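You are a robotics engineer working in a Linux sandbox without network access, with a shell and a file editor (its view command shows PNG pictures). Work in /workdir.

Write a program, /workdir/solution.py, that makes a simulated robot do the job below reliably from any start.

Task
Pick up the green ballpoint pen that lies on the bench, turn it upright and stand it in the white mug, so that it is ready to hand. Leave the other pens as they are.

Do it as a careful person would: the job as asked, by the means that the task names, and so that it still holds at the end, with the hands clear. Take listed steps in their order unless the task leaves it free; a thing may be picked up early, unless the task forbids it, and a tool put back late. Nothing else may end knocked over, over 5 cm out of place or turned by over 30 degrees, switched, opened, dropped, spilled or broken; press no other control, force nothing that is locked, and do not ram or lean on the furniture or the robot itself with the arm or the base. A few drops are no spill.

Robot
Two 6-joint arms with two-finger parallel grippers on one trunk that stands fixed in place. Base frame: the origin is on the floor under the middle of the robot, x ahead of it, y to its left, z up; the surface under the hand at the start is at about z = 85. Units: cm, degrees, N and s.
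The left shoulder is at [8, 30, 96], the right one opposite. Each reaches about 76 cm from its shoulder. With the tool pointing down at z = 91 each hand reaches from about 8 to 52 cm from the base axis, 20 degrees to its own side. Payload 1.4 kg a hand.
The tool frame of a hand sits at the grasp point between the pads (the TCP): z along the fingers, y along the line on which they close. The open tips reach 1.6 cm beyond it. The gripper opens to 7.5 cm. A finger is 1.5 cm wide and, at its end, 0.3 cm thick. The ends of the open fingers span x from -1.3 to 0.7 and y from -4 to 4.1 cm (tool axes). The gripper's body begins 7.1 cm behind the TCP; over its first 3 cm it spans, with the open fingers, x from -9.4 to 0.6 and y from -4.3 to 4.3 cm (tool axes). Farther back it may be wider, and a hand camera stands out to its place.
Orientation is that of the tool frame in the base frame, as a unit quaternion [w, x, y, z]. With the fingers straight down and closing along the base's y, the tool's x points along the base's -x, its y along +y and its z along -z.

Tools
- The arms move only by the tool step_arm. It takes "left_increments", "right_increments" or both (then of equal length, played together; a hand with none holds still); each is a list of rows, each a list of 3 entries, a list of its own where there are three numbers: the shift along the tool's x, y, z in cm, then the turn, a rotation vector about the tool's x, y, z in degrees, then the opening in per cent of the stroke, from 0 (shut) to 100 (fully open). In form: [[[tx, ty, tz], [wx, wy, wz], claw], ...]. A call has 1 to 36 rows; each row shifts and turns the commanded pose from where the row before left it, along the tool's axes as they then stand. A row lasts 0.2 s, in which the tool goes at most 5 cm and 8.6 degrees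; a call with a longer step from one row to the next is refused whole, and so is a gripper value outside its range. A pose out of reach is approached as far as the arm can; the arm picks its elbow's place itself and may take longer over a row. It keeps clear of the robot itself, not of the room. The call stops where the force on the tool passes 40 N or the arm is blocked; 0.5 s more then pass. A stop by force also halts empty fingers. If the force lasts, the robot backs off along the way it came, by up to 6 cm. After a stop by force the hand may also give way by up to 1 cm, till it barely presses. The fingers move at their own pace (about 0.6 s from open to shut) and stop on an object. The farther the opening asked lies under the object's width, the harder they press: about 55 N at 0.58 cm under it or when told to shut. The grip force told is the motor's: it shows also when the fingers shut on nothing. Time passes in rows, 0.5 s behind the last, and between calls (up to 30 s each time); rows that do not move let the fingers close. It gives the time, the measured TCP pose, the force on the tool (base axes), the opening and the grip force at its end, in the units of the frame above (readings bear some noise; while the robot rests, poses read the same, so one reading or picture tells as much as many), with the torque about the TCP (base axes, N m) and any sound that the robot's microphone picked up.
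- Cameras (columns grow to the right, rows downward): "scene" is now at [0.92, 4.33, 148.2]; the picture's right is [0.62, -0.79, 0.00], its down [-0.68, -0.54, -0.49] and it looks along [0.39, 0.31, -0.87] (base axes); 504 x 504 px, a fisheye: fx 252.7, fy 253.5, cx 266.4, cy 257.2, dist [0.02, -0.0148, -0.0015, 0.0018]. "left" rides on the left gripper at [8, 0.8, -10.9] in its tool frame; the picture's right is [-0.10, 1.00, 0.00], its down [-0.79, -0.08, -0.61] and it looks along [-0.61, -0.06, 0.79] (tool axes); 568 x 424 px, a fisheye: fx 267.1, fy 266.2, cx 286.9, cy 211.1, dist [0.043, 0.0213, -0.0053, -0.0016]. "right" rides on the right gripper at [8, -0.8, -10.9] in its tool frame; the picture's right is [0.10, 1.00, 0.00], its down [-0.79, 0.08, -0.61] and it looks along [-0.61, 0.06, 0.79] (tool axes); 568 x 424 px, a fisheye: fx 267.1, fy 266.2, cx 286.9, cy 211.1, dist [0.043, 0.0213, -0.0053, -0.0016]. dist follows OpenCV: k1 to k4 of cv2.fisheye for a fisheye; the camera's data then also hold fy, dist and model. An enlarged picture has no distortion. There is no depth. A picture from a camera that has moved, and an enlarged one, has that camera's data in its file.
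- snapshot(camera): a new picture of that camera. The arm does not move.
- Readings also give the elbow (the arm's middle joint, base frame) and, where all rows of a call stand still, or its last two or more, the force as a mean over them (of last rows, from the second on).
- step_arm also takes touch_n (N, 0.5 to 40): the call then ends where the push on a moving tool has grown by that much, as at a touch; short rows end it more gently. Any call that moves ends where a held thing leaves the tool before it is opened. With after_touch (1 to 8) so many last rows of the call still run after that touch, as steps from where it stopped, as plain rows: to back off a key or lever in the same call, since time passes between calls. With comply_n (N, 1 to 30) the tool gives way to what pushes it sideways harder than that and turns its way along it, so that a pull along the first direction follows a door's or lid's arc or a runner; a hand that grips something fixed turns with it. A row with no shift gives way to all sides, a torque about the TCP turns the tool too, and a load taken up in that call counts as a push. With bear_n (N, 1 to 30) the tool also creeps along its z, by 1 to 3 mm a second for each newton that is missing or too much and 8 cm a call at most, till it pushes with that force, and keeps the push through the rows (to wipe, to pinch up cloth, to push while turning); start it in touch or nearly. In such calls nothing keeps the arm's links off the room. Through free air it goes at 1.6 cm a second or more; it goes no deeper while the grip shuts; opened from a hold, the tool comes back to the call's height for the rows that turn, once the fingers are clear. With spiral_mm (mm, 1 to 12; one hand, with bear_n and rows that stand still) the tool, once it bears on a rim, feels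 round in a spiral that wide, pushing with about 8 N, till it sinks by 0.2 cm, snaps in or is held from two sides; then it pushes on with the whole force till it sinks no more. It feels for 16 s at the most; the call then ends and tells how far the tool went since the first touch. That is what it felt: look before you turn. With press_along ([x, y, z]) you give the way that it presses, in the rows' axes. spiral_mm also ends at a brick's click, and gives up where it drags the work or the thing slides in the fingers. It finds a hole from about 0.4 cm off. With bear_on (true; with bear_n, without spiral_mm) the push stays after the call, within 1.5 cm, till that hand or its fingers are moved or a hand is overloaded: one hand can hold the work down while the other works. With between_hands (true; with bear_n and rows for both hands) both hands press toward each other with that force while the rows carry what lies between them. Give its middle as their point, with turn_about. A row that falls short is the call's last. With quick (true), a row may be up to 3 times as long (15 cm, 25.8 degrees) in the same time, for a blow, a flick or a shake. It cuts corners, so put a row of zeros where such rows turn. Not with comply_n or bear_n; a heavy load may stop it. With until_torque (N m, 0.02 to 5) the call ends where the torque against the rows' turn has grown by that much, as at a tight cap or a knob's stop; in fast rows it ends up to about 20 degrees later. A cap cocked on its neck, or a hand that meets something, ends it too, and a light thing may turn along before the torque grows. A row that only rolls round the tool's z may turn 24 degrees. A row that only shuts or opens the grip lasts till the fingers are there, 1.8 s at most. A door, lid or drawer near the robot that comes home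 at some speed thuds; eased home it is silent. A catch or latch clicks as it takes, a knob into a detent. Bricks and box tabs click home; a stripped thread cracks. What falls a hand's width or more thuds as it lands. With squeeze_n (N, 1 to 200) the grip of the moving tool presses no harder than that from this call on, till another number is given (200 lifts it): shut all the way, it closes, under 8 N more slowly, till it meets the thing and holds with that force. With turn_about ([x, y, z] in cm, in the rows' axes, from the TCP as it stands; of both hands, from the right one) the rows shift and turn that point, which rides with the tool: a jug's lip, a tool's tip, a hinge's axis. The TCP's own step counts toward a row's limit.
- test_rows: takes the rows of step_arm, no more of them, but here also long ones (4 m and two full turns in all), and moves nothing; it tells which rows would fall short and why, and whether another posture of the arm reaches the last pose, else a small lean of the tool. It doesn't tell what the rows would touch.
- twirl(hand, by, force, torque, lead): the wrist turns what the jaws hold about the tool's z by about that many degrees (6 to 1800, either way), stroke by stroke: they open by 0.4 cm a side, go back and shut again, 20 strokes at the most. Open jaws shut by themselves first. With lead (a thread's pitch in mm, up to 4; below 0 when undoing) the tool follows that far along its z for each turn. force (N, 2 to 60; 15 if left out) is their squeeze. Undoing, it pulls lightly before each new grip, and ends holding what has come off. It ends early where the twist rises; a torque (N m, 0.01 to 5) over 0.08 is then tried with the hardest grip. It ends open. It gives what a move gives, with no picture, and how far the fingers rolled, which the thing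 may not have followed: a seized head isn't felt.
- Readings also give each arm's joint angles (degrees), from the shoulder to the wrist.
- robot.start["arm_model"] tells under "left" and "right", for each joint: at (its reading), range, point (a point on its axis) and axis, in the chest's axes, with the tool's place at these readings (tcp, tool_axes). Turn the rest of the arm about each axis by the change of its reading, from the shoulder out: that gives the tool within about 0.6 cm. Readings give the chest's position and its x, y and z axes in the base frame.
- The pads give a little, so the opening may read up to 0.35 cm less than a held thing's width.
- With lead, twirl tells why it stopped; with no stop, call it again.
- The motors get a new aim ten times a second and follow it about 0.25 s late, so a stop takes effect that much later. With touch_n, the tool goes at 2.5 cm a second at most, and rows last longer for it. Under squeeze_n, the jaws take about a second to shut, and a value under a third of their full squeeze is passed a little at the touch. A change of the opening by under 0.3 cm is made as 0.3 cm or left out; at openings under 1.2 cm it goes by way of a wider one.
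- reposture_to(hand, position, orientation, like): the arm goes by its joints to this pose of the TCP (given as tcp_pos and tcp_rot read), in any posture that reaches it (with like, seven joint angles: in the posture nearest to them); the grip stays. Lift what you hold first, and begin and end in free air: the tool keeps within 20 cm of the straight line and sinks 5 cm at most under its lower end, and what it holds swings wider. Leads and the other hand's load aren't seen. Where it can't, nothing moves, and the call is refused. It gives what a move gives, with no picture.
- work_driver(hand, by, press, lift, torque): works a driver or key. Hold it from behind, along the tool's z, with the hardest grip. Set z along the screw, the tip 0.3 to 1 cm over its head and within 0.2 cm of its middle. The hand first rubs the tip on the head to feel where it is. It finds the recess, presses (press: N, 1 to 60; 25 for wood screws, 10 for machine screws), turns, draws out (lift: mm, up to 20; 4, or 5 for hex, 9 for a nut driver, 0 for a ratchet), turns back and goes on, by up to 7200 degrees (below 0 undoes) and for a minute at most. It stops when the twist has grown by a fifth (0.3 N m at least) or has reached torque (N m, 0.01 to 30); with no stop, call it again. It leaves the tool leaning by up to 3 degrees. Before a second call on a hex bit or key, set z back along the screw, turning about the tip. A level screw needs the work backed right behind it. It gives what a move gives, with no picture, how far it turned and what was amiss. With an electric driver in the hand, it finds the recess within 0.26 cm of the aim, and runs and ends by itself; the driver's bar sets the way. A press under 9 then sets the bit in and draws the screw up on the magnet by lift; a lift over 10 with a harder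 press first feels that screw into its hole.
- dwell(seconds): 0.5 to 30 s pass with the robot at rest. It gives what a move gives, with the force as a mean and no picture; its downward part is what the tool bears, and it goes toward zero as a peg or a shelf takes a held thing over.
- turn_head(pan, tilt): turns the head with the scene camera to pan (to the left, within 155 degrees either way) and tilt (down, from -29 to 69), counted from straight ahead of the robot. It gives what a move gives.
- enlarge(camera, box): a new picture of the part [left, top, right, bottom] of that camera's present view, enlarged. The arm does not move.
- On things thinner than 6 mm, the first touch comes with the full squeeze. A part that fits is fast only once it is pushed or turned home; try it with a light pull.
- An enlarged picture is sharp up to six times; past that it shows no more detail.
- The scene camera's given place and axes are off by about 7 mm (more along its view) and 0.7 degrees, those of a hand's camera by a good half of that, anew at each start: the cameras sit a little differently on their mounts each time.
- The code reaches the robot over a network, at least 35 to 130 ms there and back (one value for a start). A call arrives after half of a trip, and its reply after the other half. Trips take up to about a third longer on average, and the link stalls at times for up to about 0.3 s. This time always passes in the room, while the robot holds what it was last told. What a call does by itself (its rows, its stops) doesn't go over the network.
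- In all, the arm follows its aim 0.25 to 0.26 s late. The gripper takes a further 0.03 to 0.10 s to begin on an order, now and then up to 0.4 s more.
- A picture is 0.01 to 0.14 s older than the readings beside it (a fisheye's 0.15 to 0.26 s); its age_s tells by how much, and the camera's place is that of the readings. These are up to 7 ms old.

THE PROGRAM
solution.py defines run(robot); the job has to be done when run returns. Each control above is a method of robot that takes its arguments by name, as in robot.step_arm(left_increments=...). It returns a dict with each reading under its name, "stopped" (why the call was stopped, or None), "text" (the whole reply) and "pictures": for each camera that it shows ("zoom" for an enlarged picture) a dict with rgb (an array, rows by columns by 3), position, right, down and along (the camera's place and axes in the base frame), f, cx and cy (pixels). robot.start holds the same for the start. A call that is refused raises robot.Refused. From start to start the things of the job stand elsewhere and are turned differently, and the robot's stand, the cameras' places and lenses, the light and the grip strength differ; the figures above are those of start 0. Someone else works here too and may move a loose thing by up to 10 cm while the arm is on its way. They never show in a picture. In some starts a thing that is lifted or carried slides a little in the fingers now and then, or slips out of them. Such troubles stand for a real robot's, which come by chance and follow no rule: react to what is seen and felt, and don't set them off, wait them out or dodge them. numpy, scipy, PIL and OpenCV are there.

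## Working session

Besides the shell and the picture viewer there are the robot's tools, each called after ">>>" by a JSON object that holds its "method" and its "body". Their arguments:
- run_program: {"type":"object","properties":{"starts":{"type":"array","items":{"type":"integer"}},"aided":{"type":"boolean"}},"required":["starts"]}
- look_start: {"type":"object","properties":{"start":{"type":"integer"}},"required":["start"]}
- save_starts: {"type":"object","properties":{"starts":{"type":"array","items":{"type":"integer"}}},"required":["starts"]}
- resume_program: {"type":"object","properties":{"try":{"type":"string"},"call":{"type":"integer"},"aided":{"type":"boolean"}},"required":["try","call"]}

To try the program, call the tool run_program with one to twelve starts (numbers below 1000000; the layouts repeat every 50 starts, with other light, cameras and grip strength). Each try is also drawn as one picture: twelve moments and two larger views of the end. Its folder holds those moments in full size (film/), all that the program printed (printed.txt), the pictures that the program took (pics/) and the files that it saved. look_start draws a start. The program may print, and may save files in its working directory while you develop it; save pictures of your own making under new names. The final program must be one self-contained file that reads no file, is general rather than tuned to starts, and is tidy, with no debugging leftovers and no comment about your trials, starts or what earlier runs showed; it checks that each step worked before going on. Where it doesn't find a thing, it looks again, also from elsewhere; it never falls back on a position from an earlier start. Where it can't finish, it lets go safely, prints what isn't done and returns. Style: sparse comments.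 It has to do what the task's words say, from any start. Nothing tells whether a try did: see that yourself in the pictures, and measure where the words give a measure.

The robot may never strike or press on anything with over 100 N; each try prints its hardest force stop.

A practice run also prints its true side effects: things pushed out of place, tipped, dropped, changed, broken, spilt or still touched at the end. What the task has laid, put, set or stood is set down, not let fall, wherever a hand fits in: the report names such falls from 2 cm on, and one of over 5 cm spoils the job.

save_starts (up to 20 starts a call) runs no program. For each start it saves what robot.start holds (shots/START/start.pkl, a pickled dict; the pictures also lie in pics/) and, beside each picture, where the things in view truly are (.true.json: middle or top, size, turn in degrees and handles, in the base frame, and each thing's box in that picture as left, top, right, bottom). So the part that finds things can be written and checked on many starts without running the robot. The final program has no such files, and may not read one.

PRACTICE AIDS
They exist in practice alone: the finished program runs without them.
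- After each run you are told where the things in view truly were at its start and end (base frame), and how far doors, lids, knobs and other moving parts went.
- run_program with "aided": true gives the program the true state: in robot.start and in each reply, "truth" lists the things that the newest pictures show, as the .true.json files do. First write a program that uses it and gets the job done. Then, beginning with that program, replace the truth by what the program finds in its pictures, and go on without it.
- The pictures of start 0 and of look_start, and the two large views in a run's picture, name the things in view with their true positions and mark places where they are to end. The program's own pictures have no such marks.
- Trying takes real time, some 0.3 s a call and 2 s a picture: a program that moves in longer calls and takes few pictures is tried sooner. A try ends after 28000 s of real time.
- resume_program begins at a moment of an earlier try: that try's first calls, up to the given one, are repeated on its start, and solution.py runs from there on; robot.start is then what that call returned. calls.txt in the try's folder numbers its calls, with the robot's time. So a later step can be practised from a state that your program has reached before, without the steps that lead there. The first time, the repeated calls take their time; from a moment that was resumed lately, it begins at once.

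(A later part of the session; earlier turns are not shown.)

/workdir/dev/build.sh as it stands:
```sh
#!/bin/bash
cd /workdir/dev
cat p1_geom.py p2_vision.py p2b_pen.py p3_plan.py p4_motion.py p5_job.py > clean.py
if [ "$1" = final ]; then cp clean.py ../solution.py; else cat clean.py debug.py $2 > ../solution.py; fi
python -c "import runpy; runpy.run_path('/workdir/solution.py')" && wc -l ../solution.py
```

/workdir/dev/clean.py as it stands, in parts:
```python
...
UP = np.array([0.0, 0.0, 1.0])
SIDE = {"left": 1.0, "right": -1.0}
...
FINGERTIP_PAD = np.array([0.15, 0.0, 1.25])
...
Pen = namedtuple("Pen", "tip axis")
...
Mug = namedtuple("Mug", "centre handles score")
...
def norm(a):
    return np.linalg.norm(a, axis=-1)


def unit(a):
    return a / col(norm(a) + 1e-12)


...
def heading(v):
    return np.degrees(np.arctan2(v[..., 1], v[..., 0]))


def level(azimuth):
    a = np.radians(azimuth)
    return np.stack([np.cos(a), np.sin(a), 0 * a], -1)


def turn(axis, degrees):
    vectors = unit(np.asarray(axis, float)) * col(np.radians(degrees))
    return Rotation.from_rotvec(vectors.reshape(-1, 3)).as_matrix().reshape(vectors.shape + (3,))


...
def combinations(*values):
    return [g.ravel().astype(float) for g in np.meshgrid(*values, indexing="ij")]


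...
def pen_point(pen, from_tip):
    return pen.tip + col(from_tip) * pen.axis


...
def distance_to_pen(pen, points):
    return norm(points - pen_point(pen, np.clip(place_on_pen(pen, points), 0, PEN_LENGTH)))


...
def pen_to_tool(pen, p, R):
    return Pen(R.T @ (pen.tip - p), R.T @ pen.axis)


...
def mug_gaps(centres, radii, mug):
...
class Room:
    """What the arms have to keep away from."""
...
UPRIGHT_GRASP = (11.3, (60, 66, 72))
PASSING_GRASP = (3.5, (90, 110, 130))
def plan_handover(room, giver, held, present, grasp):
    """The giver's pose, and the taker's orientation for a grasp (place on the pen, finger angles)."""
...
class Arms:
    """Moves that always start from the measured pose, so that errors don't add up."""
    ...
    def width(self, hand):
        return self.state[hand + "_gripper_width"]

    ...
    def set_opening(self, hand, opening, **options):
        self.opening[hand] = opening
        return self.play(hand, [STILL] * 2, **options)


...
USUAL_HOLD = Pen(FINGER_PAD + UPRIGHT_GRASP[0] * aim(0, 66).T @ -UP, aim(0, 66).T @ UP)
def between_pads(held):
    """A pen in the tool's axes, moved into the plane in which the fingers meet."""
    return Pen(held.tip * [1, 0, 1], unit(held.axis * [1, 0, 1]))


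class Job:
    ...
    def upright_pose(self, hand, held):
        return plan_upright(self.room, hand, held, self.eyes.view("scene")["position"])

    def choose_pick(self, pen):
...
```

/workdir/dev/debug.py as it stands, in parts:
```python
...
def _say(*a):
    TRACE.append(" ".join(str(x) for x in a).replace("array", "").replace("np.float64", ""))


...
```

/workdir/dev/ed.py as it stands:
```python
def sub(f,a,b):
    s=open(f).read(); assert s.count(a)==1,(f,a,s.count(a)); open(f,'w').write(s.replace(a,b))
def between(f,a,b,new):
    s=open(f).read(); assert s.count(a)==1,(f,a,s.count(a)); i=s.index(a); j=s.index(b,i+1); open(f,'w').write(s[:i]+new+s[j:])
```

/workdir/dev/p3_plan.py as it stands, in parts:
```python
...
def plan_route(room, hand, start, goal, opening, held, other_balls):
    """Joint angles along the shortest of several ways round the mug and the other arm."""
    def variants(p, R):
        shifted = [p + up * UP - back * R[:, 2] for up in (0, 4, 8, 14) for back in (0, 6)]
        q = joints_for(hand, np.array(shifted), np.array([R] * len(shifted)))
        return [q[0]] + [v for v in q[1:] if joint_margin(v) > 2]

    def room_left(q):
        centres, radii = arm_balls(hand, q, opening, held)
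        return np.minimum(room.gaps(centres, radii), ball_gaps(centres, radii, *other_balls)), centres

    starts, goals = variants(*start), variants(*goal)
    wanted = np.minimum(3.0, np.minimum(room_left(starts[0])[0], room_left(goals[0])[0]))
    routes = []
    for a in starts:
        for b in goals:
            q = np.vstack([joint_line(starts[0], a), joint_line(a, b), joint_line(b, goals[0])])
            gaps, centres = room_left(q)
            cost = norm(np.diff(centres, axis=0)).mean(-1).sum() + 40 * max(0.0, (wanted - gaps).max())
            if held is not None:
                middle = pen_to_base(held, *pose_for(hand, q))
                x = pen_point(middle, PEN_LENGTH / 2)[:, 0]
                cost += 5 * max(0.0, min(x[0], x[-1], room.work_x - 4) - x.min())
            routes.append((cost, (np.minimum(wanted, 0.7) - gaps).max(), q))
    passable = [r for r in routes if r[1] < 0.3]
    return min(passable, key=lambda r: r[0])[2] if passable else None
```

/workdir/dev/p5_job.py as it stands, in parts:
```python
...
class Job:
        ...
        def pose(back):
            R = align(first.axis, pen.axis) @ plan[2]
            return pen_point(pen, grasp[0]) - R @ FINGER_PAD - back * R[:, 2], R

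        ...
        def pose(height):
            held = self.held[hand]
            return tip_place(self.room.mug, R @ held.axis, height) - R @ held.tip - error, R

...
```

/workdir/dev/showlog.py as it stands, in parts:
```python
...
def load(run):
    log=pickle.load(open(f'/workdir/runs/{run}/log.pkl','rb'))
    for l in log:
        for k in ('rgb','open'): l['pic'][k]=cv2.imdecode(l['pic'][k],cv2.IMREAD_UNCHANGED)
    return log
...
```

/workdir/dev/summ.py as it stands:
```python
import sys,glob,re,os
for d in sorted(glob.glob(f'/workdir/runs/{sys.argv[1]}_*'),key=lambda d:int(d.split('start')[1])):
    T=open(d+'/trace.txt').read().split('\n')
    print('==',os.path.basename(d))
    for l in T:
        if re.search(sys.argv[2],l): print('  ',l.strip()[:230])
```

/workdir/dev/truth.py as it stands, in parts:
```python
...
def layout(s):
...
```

```bash
cd /workdir/dev; cat > t15.py <<'E'
from clean import *
import pickle,sys,glob,os
np.set_printoptions(precision=2,suppress=True,linewidth=200)
def truth(T):
    out={}
    pens=[t for t in T if "ballp" in t["name"] and (abs(t["tilt"]-90)>0.5 or t["yaw"] not in (90,-90))]
    if pens:
        c=np.array(pens[0]["centre"]); b=[t for t in T if t["name"]=="pen button" and abs(norm(np.array(t["centre"])-c)-6.9)<.45]
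        out["pen"]=(c,unit(np.array(b[0]["centre"])-c) if b else None)
    for t in T:
        if t["name"]=="mug":
            c=np.array(t["centre"])-1.9*level(t["yaw"]); c[2]-=4.7; out["mug"]=c
    return out
if __name__=='__main__':
  for r in sys.argv[1:]:
    log=pickle.load(open(f'/workdir/runs/{r}/log.pkl','rb'))
    for i,l in enumerate(log):
        if i<13: continue
        t=truth(l['truth'] or []); p=t.get('pen'); m=t.get('mug')
        print(i,l['cam'],l['call'],'mug',m,'tip-mug',None if not p or p[1] is None or m is None else (p[0]-6.35*p[1]-m,p[1]))
E
python t15.py 015_start30 015_start37; for s in 30 37; do sed -n '/stand_in_mug left/,/release/p' ../runs/015_start$s/trace.txt | grep -vE 'mug_stayed|park' | cut -c1-170; done
```

```text
13 scene 51 mug [50.01  7.6  85.  ] tip-mug (array([ -0.6 , -15.98,   9.88]), array([0.58, 0.61, 0.54]))
14 left 52 mug [50.01  7.6  85.  ] tip-mug (array([ -0.6 , -15.98,   9.88]), array([0.58, 0.61, 0.54]))
15 scene 55 mug [50.09  7.13 85.  ] tip-mug (array([ 0.22,  2.01, 13.46]), array([ 0.22, -0.13,  0.97]))
16 left 56 mug [50.09  7.13 85.  ] tip-mug (array([ 0.22,  2.01, 13.46]), array([ 0.22, -0.13,  0.97]))
17 scene 57 mug [50.09  7.13 85.  ] tip-mug (array([ 0.22,  2.01, 13.46]), array([ 0.22, -0.13,  0.97]))
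18 right 58 mug [50.09  7.13 85.  ] tip-mug (array([ 0.22,  2.01, 13.46]), array([ 0.22, -0.13,  0.97]))
19 scene 61 mug [50.09  7.13 85.  ] tip-mug (array([ 0.21,  0.22, 12.05]), array([ 0.22, -0.12,  0.97]))
20 right 62 mug [50.09  7.13 85.  ] tip-mug (array([ 0.21,  0.22, 12.05]), array([ 0.22, -0.12,  0.97]))
21 scene 64 mug [50.09  7.13 85.  ] tip-mug (array([ 0.41,  0.11, 11.04]), array([ 0.21, -0.13,  0.97]))
22 scene 69 mug [50.09  7.13 85.  ] tip-mug (array([ 0.4 , -0.18,  0.73]), array([ 0.21, -0.12,  0.97]))
23 scene 76 mug [50.09  7.13 85.  ] tip-mug (array([ 0.43, -0.13,  0.72]), array([ 0.22, -0.19,  0.96]))
24 scene 77 mug [50.09  7.13 85.  ] tip-mug (array([ 0.43, -0.13,  0.72]), array([ 0.22, -0.19,  0.96]))
25 scene 80 mug [50.09  7.13 85.  ] tip-mug (array([ 0.43, -0.13,  0.72]), array([ 0.22, -0.19,  0.96]))
13 left 47 mug [59.84 12.97 85.  ] tip-mug (array([ -4.1 , -29.15,  12.19]), array([0.54, 0.72, 0.43]))
14 left 50 mug [59.84 12.97 85.  ] tip-mug (array([ -4.1 , -29.15,  12.19]), array([0.54, 0.72, 0.43]))
15 scene 58 mug [59.84 12.97 85.  ] tip-mug (array([ -4.27, -29.22,  11.89]), array([0.56, 0.73, 0.39]))
16 scene 59 mug [59.84 12.97 85.  ] tip-mug (array([ -4.27, -29.22,  11.89]), array([0.56, 0.73, 0.39]))
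17 scene 60 mug [59.84 12.97 85.  ] tip-mug (array([ -4.27, -29.22,  11.89]), array([0.56, 0.73, 0.39]))
18 left 61 mug [59.84 12.97 85.  ] tip-mug (array([ -4.27, -29.22,  11.89]), array([0.56, 0.73, 0.39]))
19 scene 63 mug [59.84 12.97 85.  ] tip-mug (array([ 0.96, -0.46, 14.97]), array([0.19, 0.03, 0.98]))
20 left 64 mug [59.84 12.97 85.  ] tip-mug (array([ 0.96, -0.46, 14.97]), array([0.19, 0.03, 0.98]))
21 scene 65 mug [59.84 12.97 85.  ] tip-mug (array([ 0.96, -0.46, 14.97]), array([0.19, 0.03, 0.98]))
22 right 66 mug [59.84 12.97 85.  ] tip-mug (array([ 0.96, -0.46, 14.97]), array([0.19, 0.03, 0.98]))
23 scene 69 mug [59.84 12.97 85.  ] tip-mug (array([-0.45, -0.17, 11.87]), array([0.19, 0.01, 0.98]))
24 right 70 mug [59.84 12.97 85.  ] tip-mug (array([-0.45, -0.17, 11.87]), array([0.19, 0.01, 0.98]))
25 scene 72 mug [59.84 12.97 85.  ] tip-mug (array([-0.35, -0.27, 10.97]), array([0.19, 0.01, 0.98]))
26 scene 76 mug [59.84 12.97 85.  ] tip-mug (array([-0.04, -0.66,  0.75]), array([0.17, 0.03, 0.98]))
27 scene 84 mug [60.01 13.03 85.  ] tip-mug (array([ 0.17, -0.51,  0.75]), array([0.3 , 0.04, 0.95]))
28 scene 85 mug [60.01 13.03 85.  ] tip-mug (array([ 0.17, -0.51,  0.75]), array([0.3 , 0.04, 0.95]))
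29 scene 88 mug [60.01 13.03 85.  ] tip-mug (array([ 0.17, -0.51,  0.75]), array([0.3 , 0.04, 0.95]))
  > stand_in_mug left call 52 t 59.4
    > travel left [ 51.48   7.13 111.51] R(z [ 0.76 -0.34 -0.55] y [0.41 0.91 0.  ]) call 52 t 59.4
      move left [ 51.53   7.22 111.71] err [0.05 0.09 0.2 ] w 1.3 F [-0.7, 0.1, -2.5]  call 54
      find_mug_near scene [49.63  7.95 85.  ] -> Mug([49.78  7.5 ] [39.] 0.93) | true ([50.09  7.13 85.  ], 42.0) pic 15
      see_pen left Pen(c [ 50.83   7.57 106.67] ax [ 0.14 -0.07  0.99]) -> Pen(c [ 51.15   8.05 106.84] ax [ 0.17 -0.12  0.98]) | true ([ 51.7   8.3 104.6], [ 0.22 -0.13 
    see_held left -> 0.3 | true  pic 16
        aimed: ((-0.3724499999999924), (0.8022000000000115), ([0.87])) pic 18 cpu 0.26310214100000007
    see_tip left [49.75  8.09 99.92] -> [49.82  9.68 98.61] | true ([ 51.7   8.3 104.6], [ 0.22 -0.13  0.97]) pic 18
    move left [ 51.45   5.48 110.29] err [-0.14  0.03  0.19] w 1.3 F [-3.7, 2.4, -2.6]  call 60
        aimed: ((-0.4010999999999929), (0.8022000000000086), ([0.87])) pic 20 cpu 0.2634805920000005
    see_tip left [49.79  7.85 97.17] -> [49.95  8.07 97.19] | true ([ 51.7   6.6 103.2], [ 0.22 -0.12  0.97]) pic 20
    move left [ 51.49   5.18 109.28] err [ 0.06 -0.05  0.19] w 1.3 F [0.7, 0.2, 1.9]  call 63
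      find_mug_near scene [49.63  7.95 85.  ] -> Mug([49.78  7.5 ] [39. 42. 45.] 0.83) | true ([50.09  7.13 85.  ], 42.0) pic 21
    move left [ 51.54   5.21 100.82] err [ 0.11 -0.02 -0.37] w 1.3 F [4.5, -3.5, 0.8]  call 67
    touch_down left [51.55  5.18 99.01]  w 1.3 F [3.1, -1.8, 3.3]  call 68
      find_mug_near scene [49.63  7.95 85.  ] -> Mug([49.37  7.39] [0. 3. 6. 9.] 0.79) | true ([50.09  7.13 85.  ], 42.0) pic 22
      move left [ 51.29   5.25 105.62] err [-0.12 -0.01  0.  ] w 3.41 F [-3.0, 2.2, -4.6]  call 72
    release left [ 51.29   5.25 105.62]  w 3.41 F [-3.0, 2.2, -4.6]  call 72
  > stand_in_mug left call 61 t 66.6
    > travel left [ 62.42  13.11 109.6 ] R(z [ 0.81 -0.26 -0.53] y [0.31 0.95 0.  ]) call 61 t 66.6
      move left [ 62.33  12.93 109.54] err [-0.09 -0.18 -0.06] w 1.29 F [4.4, -0.7, 0.5]  call 62
      find_mug_near scene [60.7  13.67 85.  ] -> Mug([60.7  13.63] [-156. -153.] 0.89) | true ([59.84 12.97 85.  ], -156.0) pic 19
      see_pen left Pen(c [ 61.77  13.08 106.41] ax [ 0.15 -0.04  0.99]) -> Pen(c [ 61.97  13.7  106.48] ax [ 0.15 -0.01  0.99]) | true ([ 62.   12.7 106.2], [0.19 0.03 0.
    see_held left -> 0.11 | true  pic 20
        aimed: ((1.1173500000000094), (-1.5757499999999942), ([0.69])) pic 22 cpu 0.4212932629999999
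    see_tip left [60.88 13.32 99.5 ] -> [ 62.24  13.64 100.09] | true ([ 62.   12.7 106.2], [0.19 0.03 0.98]) pic 22
    move left [ 60.93  12.8  106.38] err [-0.05 -0.01 -0.08] w 1.29 F [5.5, -1.7, 1.8]  call 68
        aimed: ((1.1173500000000087), (-1.575749999999991), ([0.67])) pic 24 cpu 0.4386253819999997
    see_tip left [60.81 13.65 96.94] -> [60.74 13.89 96.96] | true ([ 60.6  12.9 103.1], [0.19 0.01 0.98]) pic 24
    move left [ 61.03  12.68 105.53] err [-0.02  0.1   0.09] w 1.29 F [6.7, -1.5, 2.3]  call 71
      find_mug_near scene [60.7  13.67 85.  ] -> Mug([60.66 13.71] [-156. -153.] 0.80) | true ([59.84 12.97 85.  ], -156.0) pic 25
    move left [61.08 12.63 97.47] err [ 0.03  0.05 -0.07] w 1.29 F [-1.5, 1.1, 0.1]  call 74
    touch_down left [61.21 12.53 95.22]  w 1.29 F [0.6, 0.5, 2.4]  call 75
      find_mug_near scene [60.7  13.67 85.  ] -> Mug([60.7  13.67] [0. 3. 6. 9.] 0.59) | true ([59.84 12.97 85.  ], -156.0) pic 26
      move left [ 61.16  12.6  102.13] err [-0.06  0.07  0.05] w 3.39 F [-0.1, -0.2, -1.4]  call 79
    release left [ 61.16  12.6  102.13]  w 3.39 F [-0.1, -0.2, -1.4]  call 79
```

```bash
cd /workdir/dev; python - <<'E'
from ed import *
sub('p3_plan.py','wanted = np.minimum(3.0,','wanted = np.minimum(4.5,')
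E
cat > exp4.py <<'E'


# drop the pen once during a carry, to try the recovery
_follow = Arms.follow
DROP = {}


def _follow2(self, hand, positions, rotations, **k):
    if not DROP:
        rng = np.random.default_rng(int(abs(self.robot.start["left_tcp_pos"][0] * 1000 + self.robot.start["right_ft_force"][0] * 77 + self.robot.start["pictures"]["scene"]["f"] * 100)))
        DROP.update(n=int(rng.integers(0, 2)), share=rng.uniform(0.1, 0.9))
    if self.opening[hand] == 0 and self.width(hand) > 0.5 and len(positions) > 3:
        DROP["n"] -= 1
        if DROP["n"] == -1:
            i = max(1, int(len(positions) * DROP["share"]))
            _follow(self, hand, positions[:i], rotations[:i], **k)
            _say("      DROP", hand, self.pose(hand)[0])
            self.set_opening(hand, 2.5); self.set_opening(hand, 0.0)
            return _follow(self, hand, positions[i:], rotations[i:], **k)
    return _follow(self, hand, positions, rotations, **k)


Arms.follow = _follow2
E
./build.sh dbg exp4.py
```

```text
1334 ../solution.py
```

>>> {"method": "run_program", "body": {"starts": [43,44,45,46,47,48], "aided": true}}

```text
start 43: the program ran to its end; ended at 111 s after 111 calls; force stops 0; side effects: none; picture: runs/016_start43/film.png
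truly, at the start (base frame, cm): blank ballpoint pen middle [60.6, -15.1, 85.8], turned 85.0 degrees; mug middle [55.0, 4.9, 89.7], turned -3.0 degrees; blank ballpoint pen middle [61.3, -29.9, 85.7], turned -90.0 degrees; pen button middle [68.2, -29.9, 85.5], slid to -0.0 (shut 0.0, open 0.5); index card middle [73.0, 35.0, 85.1], turned -86.0 degrees; pen case lid middle [71.8, 16.0, 86.9], turned to -0.0 degrees (shut 0.0, open 100.0); pen case middle [72.0, 16.0, 85.8], turned -90.0 degrees; blank ballpoint pen middle [74.9, -12.4, 86.2], turned -90.0 degrees; top drawer unit drawer middle [67.0, 27.0, 58.8], slid to 0.0 (shut 0.0, open 45.5); ink pad middle [76.0, 53.0, 85.8], turned -90.0 degrees; pen tray middle [75.5, -5.0, 85.5], turned -90.0 degrees; blank ballpoint pen middle [74.9, -3.6, 86.2], turned 90.0 degrees
truly, at the end (base frame, cm): blank ballpoint pen middle [55.5, 4.7, 91.8], turned 140.0 degrees; mug middle [55.0, 4.9, 89.7], turned -3.0 degrees; pen button middle [57.0, 5.0, 98.5], slid to -0.0 (shut 0.0, open 0.5); blank ballpoint pen middle [61.3, -29.9, 85.7], turned -90.0 degrees; index card middle [73.0, 35.0, 85.1], turned -86.0 degrees; pen case lid middle [71.8, 16.0, 86.9], turned to -0.0 degrees (shut 0.0, open 100.0); pen case middle [72.0, 16.0, 85.8], turned -90.0 degrees
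truly, parts that move: pen button slides from 0 (shut) to 5 (open) mm: -0 at the start, -0 to -0 on the way, -0 at the end; pen case lid turns from 0 (shut) to 100 (open) degrees: -0 at the start, -0 to -0 on the way, -0 at the end; top drawer unit drawer slides from 0 (shut) to 455 (open) mm: 0 at the start, 0 to 0 on the way, 0 at the end; emergency stop slides from 0 (shut) to 8 (open) mm: 0 at the start, 0 to 0 on the way, 0 at the end; start button slides from 0 (shut) to 5 (open) mm: -0 at the start, -0 to -0 on the way, -0 at the end; pen case lid turns from 0 (shut) to 100 (open) degrees: -0 at the start, -0 to -0 on the way, -0 at the end; pen case lid turns from 0 (shut) to 100 (open) degrees: -0 at the start, -0 to -0 on the way, -0 at the end; program dial turns from -50 (shut) to 50 (open) degrees: 0 at the start, 0 to 0 on the way, 0 at the end
Starting afresh: the pen slipped out of the fingers.
The green pen stands in the white mug.

start 44: the program ran to its end; ended at 122 s after 124 calls; force stops 0; side effects: none; picture: runs/016_start44/film.png
truly, at the start (base frame, cm): blank ballpoint pen middle [65.6, -10.1, 85.8], turned 85.0 degrees; mug middle [58.2, 5.6, 89.7], turned -151.0 degrees; blank ballpoint pen middle [66.3, -24.9, 85.7], turned -90.0 degrees; pen case lid middle [76.8, 21.0, 86.9], turned to -0.0 degrees (shut 0.0, open 100.0); pen case middle [77.0, 21.0, 85.8], turned -90.0 degrees; index card middle [78.0, 40.0, 85.1], turned -86.0 degrees; top drawer unit drawer middle [72.0, 32.0, 58.8], slid to 0.0 (shut 0.0, open 45.5)
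truly, at the end (base frame, cm): blank ballpoint pen middle [61.8, 5.7, 91.8], turned 175.0 degrees; mug middle [58.2, 5.6, 89.7], turned -151.0 degrees; pen button middle [63.3, 5.2, 98.5], slid to -0.0 (shut 0.0, open 0.5); blank ballpoint pen middle [66.3, -24.9, 85.7], turned -90.0 degrees; pen case lid middle [76.8, 21.0, 86.9], turned to -0.0 degrees (shut 0.0, open 100.0); pen case middle [77.0, 21.0, 85.8], turned -90.0 degrees
truly, parts that move: pen case lid turns from 0 (shut) to 100 (open) degrees: -0 at the start, -0 to -0 on the way, -0 at the end; top drawer unit drawer slides from 0 (shut) to 455 (open) mm: 0 at the start, 0 to 0 on the way, 0 at the end; pen button slides from 0 (shut) to 5 (open) mm: -0 at the start, -0 to -0 on the way, -0 at the end; pen case lid turns from 0 (shut) to 100 (open) degrees: -0 at the start, -0 to -0 on the way, -0 at the end; emergency stop slides from 0 (shut) to 8 (open) mm: 0 at the start, 0 to 0 on the way, 0 at the end; start button slides from 0 (shut) to 5 (open) mm: -0 at the start, -0 to -0 on the way, -0 at the end; pen case lid turns from 0 (shut) to 100 (open) degrees: -0 at the start, -0 to -0 on the way, -0 at the end
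Starting afresh: the pen slipped out of the fingers.
The green pen stands in the white mug.

start 45: the program ran to its end; ended at 114 s after 117 calls; force stops 0; side effects: none; picture: runs/016_start45/film.png
truly, at the start (base frame, cm): blank ballpoint pen middle [60.6, -10.1, 85.8], turned 85.0 degrees; mug middle [45.4, 7.4, 89.7], turned -45.0 degrees; blank ballpoint pen middle [61.3, -24.9, 85.7], turned -90.0 degrees; pen case lid middle [71.8, 21.0, 86.9], turned to -0.0 degrees (shut 0.0, open 100.0); pen case middle [72.0, 21.0, 85.8], turned -90.0 degrees; index card middle [73.0, 40.0, 85.1], turned -86.0 degrees; top drawer unit drawer middle [67.0, 32.0, 58.8], slid to 0.0 (shut 0.0, open 45.5); blank ballpoint pen middle [74.9, 7.6, 86.2], turned -90.0 degrees; blank ballpoint pen middle [74.9, -7.4, 86.2], turned -90.0 degrees; blank ballpoint pen middle [74.9, 4.6, 86.2], turned -90.0 degrees; ink pad middle [76.0, 58.0, 85.8], turned -90.0 degrees; pen case lid middle [83.8, 21.5, 86.9], turned to -0.0 degrees (shut 0.0, open 100.0)
truly, at the end (base frame, cm): blank ballpoint pen middle [46.1, 8.1, 91.9], turned -33.0 degrees; mug middle [45.4, 7.4, 89.7], turned -45.0 degrees; pen button middle [48.0, 7.3, 98.5], slid to -0.0 (shut 0.0, open 0.5); blank ballpoint pen middle [61.3, -24.9, 85.7], turned -90.0 degrees; pen case lid middle [71.8, 21.0, 86.9], turned to -0.0 degrees (shut 0.0, open 100.0); pen case middle [72.0, 21.0, 85.8], turned -90.0 degrees; index card middle [73.0, 40.0, 85.1], turned -86.0 degrees
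truly, parts that move: pen case lid turns from 0 (shut) to 100 (open) degrees: -0 at the start, -0 to -0 on the way, -0 at the end; top drawer unit drawer slides from 0 (shut) to 455 (open) mm: 0 at the start, 0 to 0 on the way, 0 at the end; pen case lid turns from 0 (shut) to 100 (open) degrees: -0 at the start, -0 to -0 on the way, -0 at the end; pen case lid turns from 0 (shut) to 100 (open) degrees: -0 at the start, -0 to -0 on the way, -0 at the end; pen button slides from 0 (shut) to 5 (open) mm: -0 at the start, -0 to -0 on the way, -0 at the end; emergency stop slides from 0 (shut) to 8 (open) mm: 0 at the start, 0 to 0 on the way, 0 at the end; start button slides from 0 (shut) to 5 (open) mm: -0 at the start, -0 to -0 on the way, -0 at the end; program dial turns from -50 (shut) to 50 (open) degrees: 0 at the start, 0 to 0 on the way, 0 at the end
Starting afresh: the pen slipped out of the fingers.
The green pen stands in the white mug.

start 46: the program ran to its end; ended at 125 s after 122 calls; force stops 0; side effects: none; picture: runs/016_start46/film.png
truly, at the start (base frame, cm): blank ballpoint pen middle [60.6, -10.1, 85.8], turned 85.0 degrees; mug middle [51.4, 0.9, 89.7], turned -164.0 degrees; blank ballpoint pen middle [61.3, -24.9, 85.7], turned -90.0 degrees; pen case lid middle [71.8, 21.0, 86.9], turned to -0.0 degrees (shut 0.0, open 100.0); pen case middle [72.0, 21.0, 85.8], turned -90.0 degrees; index card middle [73.0, 40.0, 85.1], turned -86.0 degrees; top drawer unit drawer middle [67.0, 32.0, 58.8], slid to 0.0 (shut 0.0, open 45.5); blank ballpoint pen middle [74.9, 7.6, 86.2], turned -90.0 degrees; blank ballpoint pen middle [74.9, -7.4, 86.2], turned -90.0 degrees; blank ballpoint pen middle [74.9, 4.6,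 86.2], turned -90.0 degrees; ink pad middle [76.0, 58.0, 85.8], turned -90.0 degrees; pen case lid middle [83.8, 21.5, 86.9], turned to -0.0 degrees (shut 0.0, open 100.0); pen case middle [84.0, 21.5, 85.8], turned -90.0 degrees
truly, at the end (base frame, cm): blank ballpoint pen middle [54.9, 0.5, 91.9], turned -36.0 degrees; mug middle [51.4, 0.9, 89.7], turned -164.0 degrees; blank ballpoint pen middle [61.3, -24.9, 85.7], turned -90.0 degrees; pen button middle [56.8, -0.6, 98.4], slid to -0.0 (shut 0.0, open 0.5); pen case lid middle [71.8, 21.0, 86.9], turned to -0.0 degrees (shut 0.0, open 100.0); pen case middle [72.0, 21.0, 85.8], turned -90.0 degrees; index card middle [73.0, 40.0, 85.1], turned -86.0 degrees
truly, parts that move: pen case lid turns from 0 (shut) to 100 (open) degrees: -0 at the start, -0 to -0 on the way, -0 at the end; top drawer unit drawer slides from 0 (shut) to 455 (open) mm: 0 at the start, 0 to 0 on the way, 0 at the end; pen case lid turns from 0 (shut) to 100 (open) degrees: -0 at the start, -0 to -0 on the way, -0 at the end; pen case lid turns from 0 (shut) to 100 (open) degrees: -0 at the start, -0 to -0 on the way, -0 at the end; pen button slides from 0 (shut) to 5 (open) mm: -0 at the start, -0 to -0 on the way, -0 at the end; emergency stop slides from 0 (shut) to 8 (open) mm: 0 at the start, 0 to 0 on the way, 0 at the end; start button slides from 0 (shut) to 5 (open) mm: -0 at the start, -0 to -0 on the way, -0 at the end; program dial turns from -50 (shut) to 50 (open) degrees: 0 at the start, 0 to 0 on the way, 0 at the end
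Starting afresh: the pen slipped out of the fingers.
The green pen stands in the white mug.

start 47: the program ran to its end; ended at 121 s after 123 calls; force stops 0; side effects: none; picture: runs/016_start47/film.png
truly, at the start (base frame, cm): blank ballpoint pen middle [65.6, -15.1, 85.8], turned 85.0 degrees; mug middle [61.9, 9.4, 89.7], turned 122.0 degrees; blank ballpoint pen middle [66.3, -29.9, 85.7], turned -90.0 degrees; index card middle [78.0, 35.0, 85.1], turned -86.0 degrees; pen case lid middle [76.8, 16.0, 86.9], turned to -0.0 degrees (shut 0.0, open 100.0); pen case middle [77.0, 16.0, 85.8], turned -90.0 degrees; top drawer unit drawer middle [72.0, 27.0, 58.8], slid to 0.0 (shut 0.0, open 45.5); blank ballpoint pen middle [79.9, -12.4, 86.2], turned -90.0 degrees
truly, at the end (base frame, cm): blank ballpoint pen middle [64.7, 6.4, 91.8], turned -175.0 degrees; mug middle [61.9, 9.4, 89.7], turned 122.0 degrees; pen button middle [65.6, 5.1, 98.5], slid to -0.0 (shut 0.0, open 0.5); blank ballpoint pen middle [66.3, -29.9, 85.7], turned -90.0 degrees
truly, parts that move: pen case lid turns from 0 (shut) to 100 (open) degrees: -0 at the start, -0 to -0 on the way, -0 at the end; top drawer unit drawer slides from 0 (shut) to 455 (open) mm: 0 at the start, 0 to 0 on the way, 0 at the end; pen button slides from 0 (shut) to 5 (open) mm: -0 at the start, -0 to -0 on the way, -0 at the end; pen case lid turns from 0 (shut) to 100 (open) degrees: -0 at the start, -0 to -0 on the way, -0 at the end; emergency stop slides from 0 (shut) to 8 (open) mm: 0 at the start, 0 to 0 on the way, 0 at the end; start button slides from 0 (shut) to 5 (open) mm: -0 at the start, -0 to -0 on the way, -0 at the end; pen case lid turns from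 0 (shut) to 100 (open) degrees: -0 at the start, -0 to -0 on the way, -0 at the end; program dial turns from -50 (shut) to 50 (open) degrees: 0 at the start, 0 to 0 on the way, 0 at the end
Starting afresh: the pen slipped out of the fingers.
The green pen stands in the white mug.

start 48: the program ran to its end; ended at 151 s after 136 calls; force stops 0; side effects: none; picture: runs/016_start48/film.png
truly, at the start (base frame, cm): blank ballpoint pen middle [60.6, -10.1, 85.8], turned 85.0 degrees; mug middle [47.9, 4.4, 89.7], turned 83.0 degrees; blank ballpoint pen middle [61.3, -24.9, 85.7], turned -90.0 degrees; pen case lid middle [71.8, 21.0, 86.9], turned to -0.0 degrees (shut 0.0, open 100.0); pen case middle [72.0, 21.0, 85.8], turned -90.0 degrees; index card middle [73.0, 40.0, 85.1], turned -86.0 degrees; top drawer unit drawer middle [67.0, 32.0, 58.8], slid to 0.0 (shut 0.0, open 45.5); blank ballpoint pen middle [74.9, -7.4, 86.2], turned -90.0 degrees; blank ballpoint pen middle [74.9, 7.6, 86.2], turned -90.0 degrees; ink pad middle [76.0, 58.0, 85.8], turned -90.0 degrees; blank ballpoint pen middle [74.9, 4.6, 86.2], turned -90.0 degrees; pen case lid middle [83.8, 21.5, 86.9], turned to -0.0 degrees (shut 0.0, open 100.0)
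truly, at the end (base frame, cm): blank ballpoint pen middle [49.8, 3.5, 91.8], turned -142.0 degrees; mug middle [47.9, 4.4, 89.7], turned 83.0 degrees; pen button middle [51.1, 3.8, 98.6], slid to -0.0 (shut 0.0, open 0.5); blank ballpoint pen middle [61.3, -24.9, 85.7], turned -90.0 degrees; pen case lid middle [71.8, 21.0, 86.9], turned to -0.0 degrees (shut 0.0, open 100.0); pen case middle [72.0, 21.0, 85.8], turned -90.0 degrees; index card middle [73.0, 40.0, 85.1], turned -86.0 degrees
truly, parts that move: pen case lid turns from 0 (shut) to 100 (open) degrees: -0 at the start, -0 to -0 on the way, -0 at the end; top drawer unit drawer slides from 0 (shut) to 455 (open) mm: 0 at the start, 0 to 0 on the way, 0 at the end; pen case lid turns from 0 (shut) to 100 (open) degrees: -0 at the start, -0 to -0 on the way, -0 at the end; pen case lid turns from 0 (shut) to 100 (open) degrees: -0 at the start, -0 to -0 on the way, -0 at the end; pen button slides from 0 (shut) to 5 (open) mm: -0 at the start, -0 to -0 on the way, -0 at the end; emergency stop slides from 0 (shut) to 8 (open) mm: 0 at the start, 0 to 0 on the way, 0 at the end; start button slides from 0 (shut) to 5 (open) mm: -0 at the start, -0 to -0 on the way, -0 at the end; program dial turns from -50 (shut) to 50 (open) degrees: 0 at the start, 0 to 0 on the way, 0 at the end
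Starting afresh: the pen slipped out of the fingers.
The green pen stands in the white mug.
```

```bash
cd /workdir/dev; python summ.py 016 'DROP|choose_pick|grip |STOPPED|SOUND|locate' | cut -c1-170
```

```text
== 016_start43
   choose_pick Pen(c [ 61.34 -14.78  85.59] ax [1.   0.02 0.  ]) -> (right, 4.2, R(z [ 0.5   0.01 -0.87] y [-0.02  1.    0.  ])) | true  pic 4
   grip right [ 58.05 -13.92  87.09]  w 0.86 F [6.0, 2.5, 2.3] Pen(c [-1.59 -0.    2.18] ax [-0.89 -0.    0.46]) call 25
   DROP right [ 54.02 -13.34  96.26]
   choose_pick Pen(c [ 57.06 -12.64  85.59] ax [ 0.93  0.36 -0.  ]) -> (right, 4.2, R(z [ 0.47  0.18 -0.87] y [-0.36  0.93  0.  ])) | true  pic 15
   grip right [ 54.44 -13.29  86.99]  w 0.86 F [-0.5, 0.0, 2.4] Pen(c [-1.35 -0.    1.99] ax [-0.87 -0.    0.49]) call 58
   grip left [56.7  -9.45 99.63]  w 0.88 F [-5.1, 2.6, -0.4] Pen(c [4.23 0.   2.41] ax [-0.92 -0.   -0.39]) call 76
== 016_start44
   choose_pick Pen(c [68.6  -8.81 85.59] ax [1.   0.03 0.  ]) -> (right, 2.8, R(z [ 0.67  0.02 -0.74] y [-0.03  1.    0.  ])) | true  pic 4
   grip right [ 63.47 -10.33  86.64]  w 0.85 F [3.0, 2.3, 1.5] Pen(c [-1.89  0.    3.39] ax [-0.74 -0.    0.67]) call 26
   DROP right [ 59.89 -11.47  94.65]
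   choose_pick Pen(c [ 64.68 -10.52  85.59] ax [0.95 0.3  0.  ]) -> (right, 4.2, R(z [ 0.59  0.18 -0.79] y [-0.3   0.95  0.  ])) | true  pic 15
   grip right [ 61.53 -11.95  86.76]  w 0.85 F [0.0, -0.5, 1.2] Pen(c [-1.75  0.    2.8 ] ax [-0.84 -0.    0.55]) call 60
   grip left [ 61.12 -10.12 100.63]  w 0.9 F [-3.4, 2.1, 0.2] Pen(c [ 4.32 -0.    2.34] ax [-0.91 -0.   -0.42]) call 78
== 016_start45
   choose_pick Pen(c [60.13 -9.77 85.59] ax [1.   0.02 0.  ]) -> (right, 4.2, R(z [ 0.5   0.01 -0.87] y [-0.02  1.    0.  ])) | true  pic 4
   grip right [ 58.33 -10.78  86.65]  w 0.85 F [2.9, 2.6, 3.1] Pen(c [-1.4  -0.    2.38] ax [-0.87 -0.    0.49]) call 24
   DROP right [ 56.47 -10.4   91.52]
   choose_pick Pen(c [ 58.26 -10.39  85.59] ax [1.   0.05 0.  ]) -> (right, 4.2, R(z [ 0.5   0.02 -0.87] y [-0.05  1.    0.  ])) | true  pic 15
   grip right [ 56.04 -11.1   86.58]  w 0.85 F [-3.5, -1.3, 3.4] Pen(c [-1.61 -0.    2.2 ] ax [-0.86 -0.    0.52]) call 56
   grip left [ 55.99  -1.55 100.92]  w 1.25 F [-4.2, 0.9, 0.0] Pen(c [4.49 0.   2.  ] ax [-0.92 -0.   -0.4 ]) call 76
== 016_start46
   choose_pick Pen(c [ 58.15 -10.58  85.59] ax [ 1.    0.02 -0.  ]) -> (right, 4.2, R(z [ 0.5   0.01 -0.87] y [-0.02  1.    0.  ])) | true  pic 4
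   grip right [ 58.72 -10.8   86.1 ]  w 0.85 F [5.3, 1.7, 3.3] Pen(c [-1.23  0.    2.43] ax [-0.84  0.    0.55]) call 26
   DROP right [ 54.53  -8.36 103.81]
   choose_pick Pen(c [54.96 -7.18 85.59] ax [1.   0.07 0.  ]) -> (right, 4.2, R(z [ 0.49  0.21 -0.85] y [-0.07  0.98  0.21])) | true  pic 15
   grip right [54.45 -7.45 86.18]  w 0.85 F [-2.3, -0.9, 2.2] Pen(c [-1.2  -0.    2.49] ax [-0.83 -0.    0.55]) call 56
   grip left [ 54.69  13.33 103.21]  w 1.12 F [-0.7, 1.1, 0.0] Pen(c [4.43 0.   2.2 ] ax [-0.92  0.   -0.39]) call 74
== 016_start47
   choose_pick Pen(c [ 66.19 -14.92  85.59] ax [1.   0.02 0.  ]) -> (right, 4.2, R(z [ 0.62  0.01 -0.79] y [-0.02  1.    0.  ])) | true  pic 4
   grip right [ 63.15 -15.43  86.97]  w 0.84 F [-1.5, -0.5, 2.4] Pen(c [-1.33  0.    2.61] ax [-0.81  0.    0.58]) call 25
   DROP right [ 59.75 -13.95  95.06]
   choose_pick Pen(c [ 62.37 -13.43  85.59] ax [0.84 0.55 0.  ]) -> (right, 4.2, R(z [ 0.47  0.31 -0.83] y [-0.55  0.84  0.  ])) | true  pic 15
   grip right [ 60.43 -14.89  86.94]  w 0.84 F [3.3, 0.8, 4.2] Pen(c [-1.1   0.    2.33] ax [-0.82 -0.    0.57]) call 60
   grip left [ 60.16  -8.9  101.96]  w 0.88 F [-4.7, 2.7, 1.3] Pen(c [4.27 0.   2.22] ax [-0.92 -0.   -0.4 ]) call 80
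== 016_start48
   choose_pick Pen(c [ 59.17 -10.41  85.59] ax [1.   0.01 0.  ]) -> (right, 4.2, R(z [ 0.5   0.01 -0.87] y [-0.01  1.    0.  ])) | true  pic 4
   grip right [ 58.63 -10.15  87.31]  w 0.85 F [5.1, 1.7, 0.2] Pen(c [-1.67  0.    2.02] ax [-0.9   0.    0.44]) call 26
   grip left [ 55.77  -2.2  100.71]  w 1.29 F [-5.5, 2.0, -0.1] Pen(c [4.34 0.   2.4 ] ax [-0.91 -0.   -0.41]) call 44
   DROP left [ 53.73  -2.11 108.04]
   choose_pick Pen(c [58.99 -9.79 85.59] ax [ 0.36 -0.93  0.  ]) -> (left, 4.2, R(z [ 0.33 -0.64 -0.69] y [0.93 0.36 0.1 ])) | true  pic 20
   grip left [58.65 -8.17 87.28]  w 0.85 F [2.9, -2.4, 2.2] Pen(c [-0.68  0.    2.98] ax [-0.72  0.    0.7 ]) call 82
   grip right [ 56.52  10.06 101.09]  w 0.88 F [0.7, -0.1, 0.7] Pen(c [4.38 0.   1.55] ax [-0.91 -0.   -0.41]) call 99
```

```bash
cd /workdir/dev; cat truth.py | head -40; cat t2.py | head -50
```

```text
import json, numpy as np
def layout(s):
    things={}
    for c in ['scene','left','right']:
        for t in json.load(open(f'/workdir/shots/{s}/pics/000_{c}.true.json'))['things']:
            things[(t['name'],tuple(t['centre']))]=t
    pen=[t for t in things.values() if 'ballp' in t['name'] and t['yaw']==85][0]
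    mug=[t for t in things.values() if t['name']=='mug'][0]
    a=np.radians(mug['yaw']); h=np.array([np.cos(a),np.sin(a),0])
    mc=np.array(mug['centre'])-1.9*h; mc[2]=85
    ax=np.array([1,0.01,0.03]); ax/=np.linalg.norm(ax)
    tip=np.array(pen['centre'])-6.35*ax+[0,0,-.2]
    return tip,ax,mc,h
import time
exec(open('p1_geom.py').read()+open('p3_plan.py').read())
from truth import layout
np.set_printoptions(precision=1,suppress=True,linewidth=200)
q=np.array([20,30,70,10,25,40.]); print(joints_for('left',*pose_for('left',q)))
for s in range(50):
    tip,ax,mc,h=layout(s)
    pen=Pen(tip,ax); room=Room(Mug(mc,h),pen)
    t=time.time()
    pk=plan_pick(room,pen,'right')
    if pk is None: print(s,'no pick'); continue
    sc,ss,R=pk; p=pen_point(pen,ss)-R@FINGERTIP_PAD
    q=joints_for('right',p,R); c,r=arm_balls('right',q,PICK_OPENING)
    held=pen_to_tool(pen,p,R)
    ho=plan_handover(room,'right',held,R,UPRIGHT_GRASP)
    pg,Rg,Rt=ho; pw=pen_to_base(held,pg,Rg); pt=pen_point(pw,11.3)-Rt@FINGER_PAD
    held2=pen_to_tool(pw,pt,Rt)
    Ru=plan_upright(room,'left',held2,np.array([3.8,0,150]))
    pu=mc+12*UP-Ru@held2.tip
    print(s,'pick %.1f s %.1f tilt %.0f az %.0f gap %.1f'%(sc,ss,angle_between(R[:,2],-UP),heading(R[:,2]),mug_gaps(c,r,room.mug).min()),'| ho',pen_point(pw,6.9),pw.axis,joints_for('right',pg,Rg).astype(int),joints_for('left',pt,Rt).astype(int),held2.axis,'| up',joints_for('left',pu,Ru).astype(int),'%.0f'%angle_between(Ru@held2.axis,UP),'%.1fs'%(time.time()-t))
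```

```bash
cd /workdir/dev; ./build.sh >/dev/null; cat > t16.py <<'E'
from clean import *
from truth import layout
import sys,collections
np.set_printoptions(precision=1,suppress=True,linewidth=200)
rng=np.random.default_rng(1); mode=sys.argv[1]; N=int(sys.argv[2])
class E:
    def view(self,c): return dict(position=np.array([5.,0,149]))
res=collections.Counter()
k=0
while k<N:
    s=int(rng.integers(50)); tip,ax,mc,h=layout(s); pen0=Pen(tip,ax)
    room=Room(Mug(mc,h[None],1),pen0); black=Pen(tip+[0.7,-14.8,0],level(0)); pen=pen0
    d=rng.uniform(3,10)*level(rng.uniform(0,360))
    if mode=='mug': room.mug=Mug(mc+d,(turn(UP,rng.uniform(-30,30))@h)[None],1)
    else:
        a=level(rng.uniform(-1,1)*(30 if mode=='pen' else 180))
        if mode=='drop': d=np.array([rng.uniform(-14,0),rng.uniform(-8,30),0])
        pen=Pen((pen_point(pen0,6.9)+d)*[1,1,0]+85.55*UP-6.9*a,a)
    pts=pen_point(pen,np.linspace(0,13.8,15)); m=room.mug.centre
    if mug_gaps(pts,0.5,room.mug).min()<(1.0 if mode!='drop' else 0) or distance_to_pen(black,pts).min()<1.5 or pts[:,0].max()>room.far_x+.3 or m[0]>room.far_x-4 or m[0]<room.work_x-10: continue
    k+=1
    x,y=combinations(np.arange(room.far_x,room.far_x+10,.5),np.arange(-40,40,.5))
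    room.clutter=np.vstack([pen_point(black,np.arange(0,13.8,.25)),np.stack([x,y,0*x+85.5],-1)])
    job=Job.__new__(Job); job.room=room; job.eyes=E()
    try: hand,place,R=job.choose_pick(pen)
    except Setback:
        up=[job.upright_pose(hd,USUAL_HOLD) is not None for hd in SIDE]
        res['no pick' if any(up) else 'no upright']+=1; print(s,'FAIL up',up,'pen',pen_point(pen,6.9),heading(pen.axis).round(),'mug',m,'gap',mug_gaps(pts,0.5,room.mug).min().round(1),'far',room.far_x.round()); continue
    p=pen_point(pen,place)-R@FINGERTIP_PAD; held=between_pads(pen_to_tool(pen,p,R))
    if place<7.4:
        ho=plan_handover(room,hand,held,R,UPRIGHT_GRASP)
        res[hand+(' tip' if ho else ' tip no handover')]+=1
    else:
        ok=job.upright_pose(hand,held) is not None
        if not ok: ok2=plan_handover(room,hand,held,R,PASSING_GRASP) is not None
        res[hand+' button '+('direct' if ok else 'pass' if ok2 else 'stuck')]+=1
print(res)
E
(python t16.py mug 150 > /tmp/a.txt &  python t16.py pen 150 > /tmp/b.txt; wait); cat /tmp/a.txt /tmp/b.txt
```

```text
18 FAIL up [True, True] pen [ 61.1 -10.1  85.6] 1.0 mug [55.4 -4.7 85. ] gap 1.0 far 68.0
Counter({'right tip': 147, 'left tip': 1, 'right button pass': 1, 'no pick': 1})
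Counter({'right tip': 133, 'left tip': 17})
```

```bash
cd /workdir/dev; (python t16.py spin 150 > /tmp/a.txt &  python t16.py drop 200 > /tmp/b.txt; wait); cat /tmp/a.txt /tmp/b.txt
```

```text
12 FAIL up [True, True] pen [67.9 -8.9 85.5] 91.0 mug [56.1 24.1 85. ] gap 20.3 far 68.0
37 FAIL up [True, True] pen [71.9 -4.9 85.5] -86.0 mug [59.8 13.  85. ] gap 11.5 far 73.0
3 FAIL up [True, True] pen [ 67.6 -21.5  85.5] -74.0 mug [54.4 -3.3 85. ] gap 11.8 far 73.0
23 FAIL up [True, True] pen [70.6 -5.5 85.5] -100.0 mug [57.2  6.6 85. ] gap 11.1 far 73.0
32 FAIL up [True, True] pen [65.3 -7.2 85.5] 87.0 mug [47.9 17.5 85. ] gap 20.7 far 68.0
23 FAIL up [True, True] pen [ 67.3 -13.1  85.5] 103.0 mug [57.2  6.6 85. ] gap 11.2 far 73.0
3 FAIL up [True, True] pen [ 65.1 -10.3  85.5] 117.0 mug [54.4 -3.3 85. ] gap 3.3 far 73.0
31 FAIL up [True, True] pen [ 67.7 -13.1  85.5] 113.0 mug [64.8 11.3 85. ] gap 12.6 far 73.0
35 FAIL up [True, True] pen [69.8 -4.5 85.5] -81.0 mug [61.5  3.5 85. ] gap 2.9 far 73.0
41 FAIL up [True, True] pen [65.9  0.1 85.5] 78.0 mug [54.8 24.1 85. ] gap 17.0 far 68.0
6 FAIL up [True, True] pen [67.7 -7.3 85.5] 90.0 mug [55.3 15.4 85. ] gap 15.7 far 73.0
16 FAIL up [True, True] pen [ 66.3 -19.5  85.5] 84.0 mug [57.6  6.4 85. ] gap 15.7 far 68.0
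46 FAIL up [True, True] pen [55.7 -3.5 85.5] 15.0 mug [53.2  1.4 85. ] gap 1.0 far 68.0
44 FAIL up [True, True] pen [68.9 -4.2 85.5] 116.0 mug [59.9  6.5 85. ] gap 3.1 far 73.0
9 FAIL up [True, True] pen [ 71.7 -20.8  85.5] -82.0 mug [55.7 17.6 85. ] gap 30.6 far 73.0
17 FAIL up [True, True] pen [64.7 -9.5 85.5] -69.0 mug [50.8  6.2 85. ] gap 10.4 far 68.0
3 FAIL up [True, True] pen [ 67.9 -18.   85.5] 87.0 mug [54.4 -3.3 85. ] gap 11.5 far 73.0
44 FAIL up [True, True] pen [67.5 -7.2 85.5] -76.0 mug [59.9  6.5 85. ] gap 4.8 far 73.0
13 FAIL up [True, True] pen [67.  -3.3 85.5] -92.0 mug [47.7  3.5 85. ] gap 14.5 far 68.0
0 FAIL up [True, True] pen [66.1 -3.9 85.5] 97.0 mug [47.3 22.3 85. ] gap 22.0 far 68.0
Counter({'right tip': 100, 'no pick': 20, 'left tip': 18, 'right button pass': 7, 'left button direct': 5})
27 FAIL up [True, True] pen [65.9 -5.6 85.5] 112.0 mug [53.3 11.3 85. ] gap 10.0 far 73.0
27 FAIL up [True, True] pen [66.  14.5 85.5] -104.0 mug [53.3 11.3 85. ] gap 7.1 far 73.0
10 FAIL up [True, True] pen [57.6 10.6 85.5] 174.0 mug [54.8 15.8 85. ] gap 0.5 far 73.0
35 FAIL up [True, True] pen [60.3 11.9 85.5] 49.0 mug [61.5  3.5 85. ] gap 0.1 far 73.0
Counter({'right tip': 111, 'left tip': 71, 'left button pass': 6, 'right button pass': 6, 'no pick': 4, 'left button direct': 2})
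```

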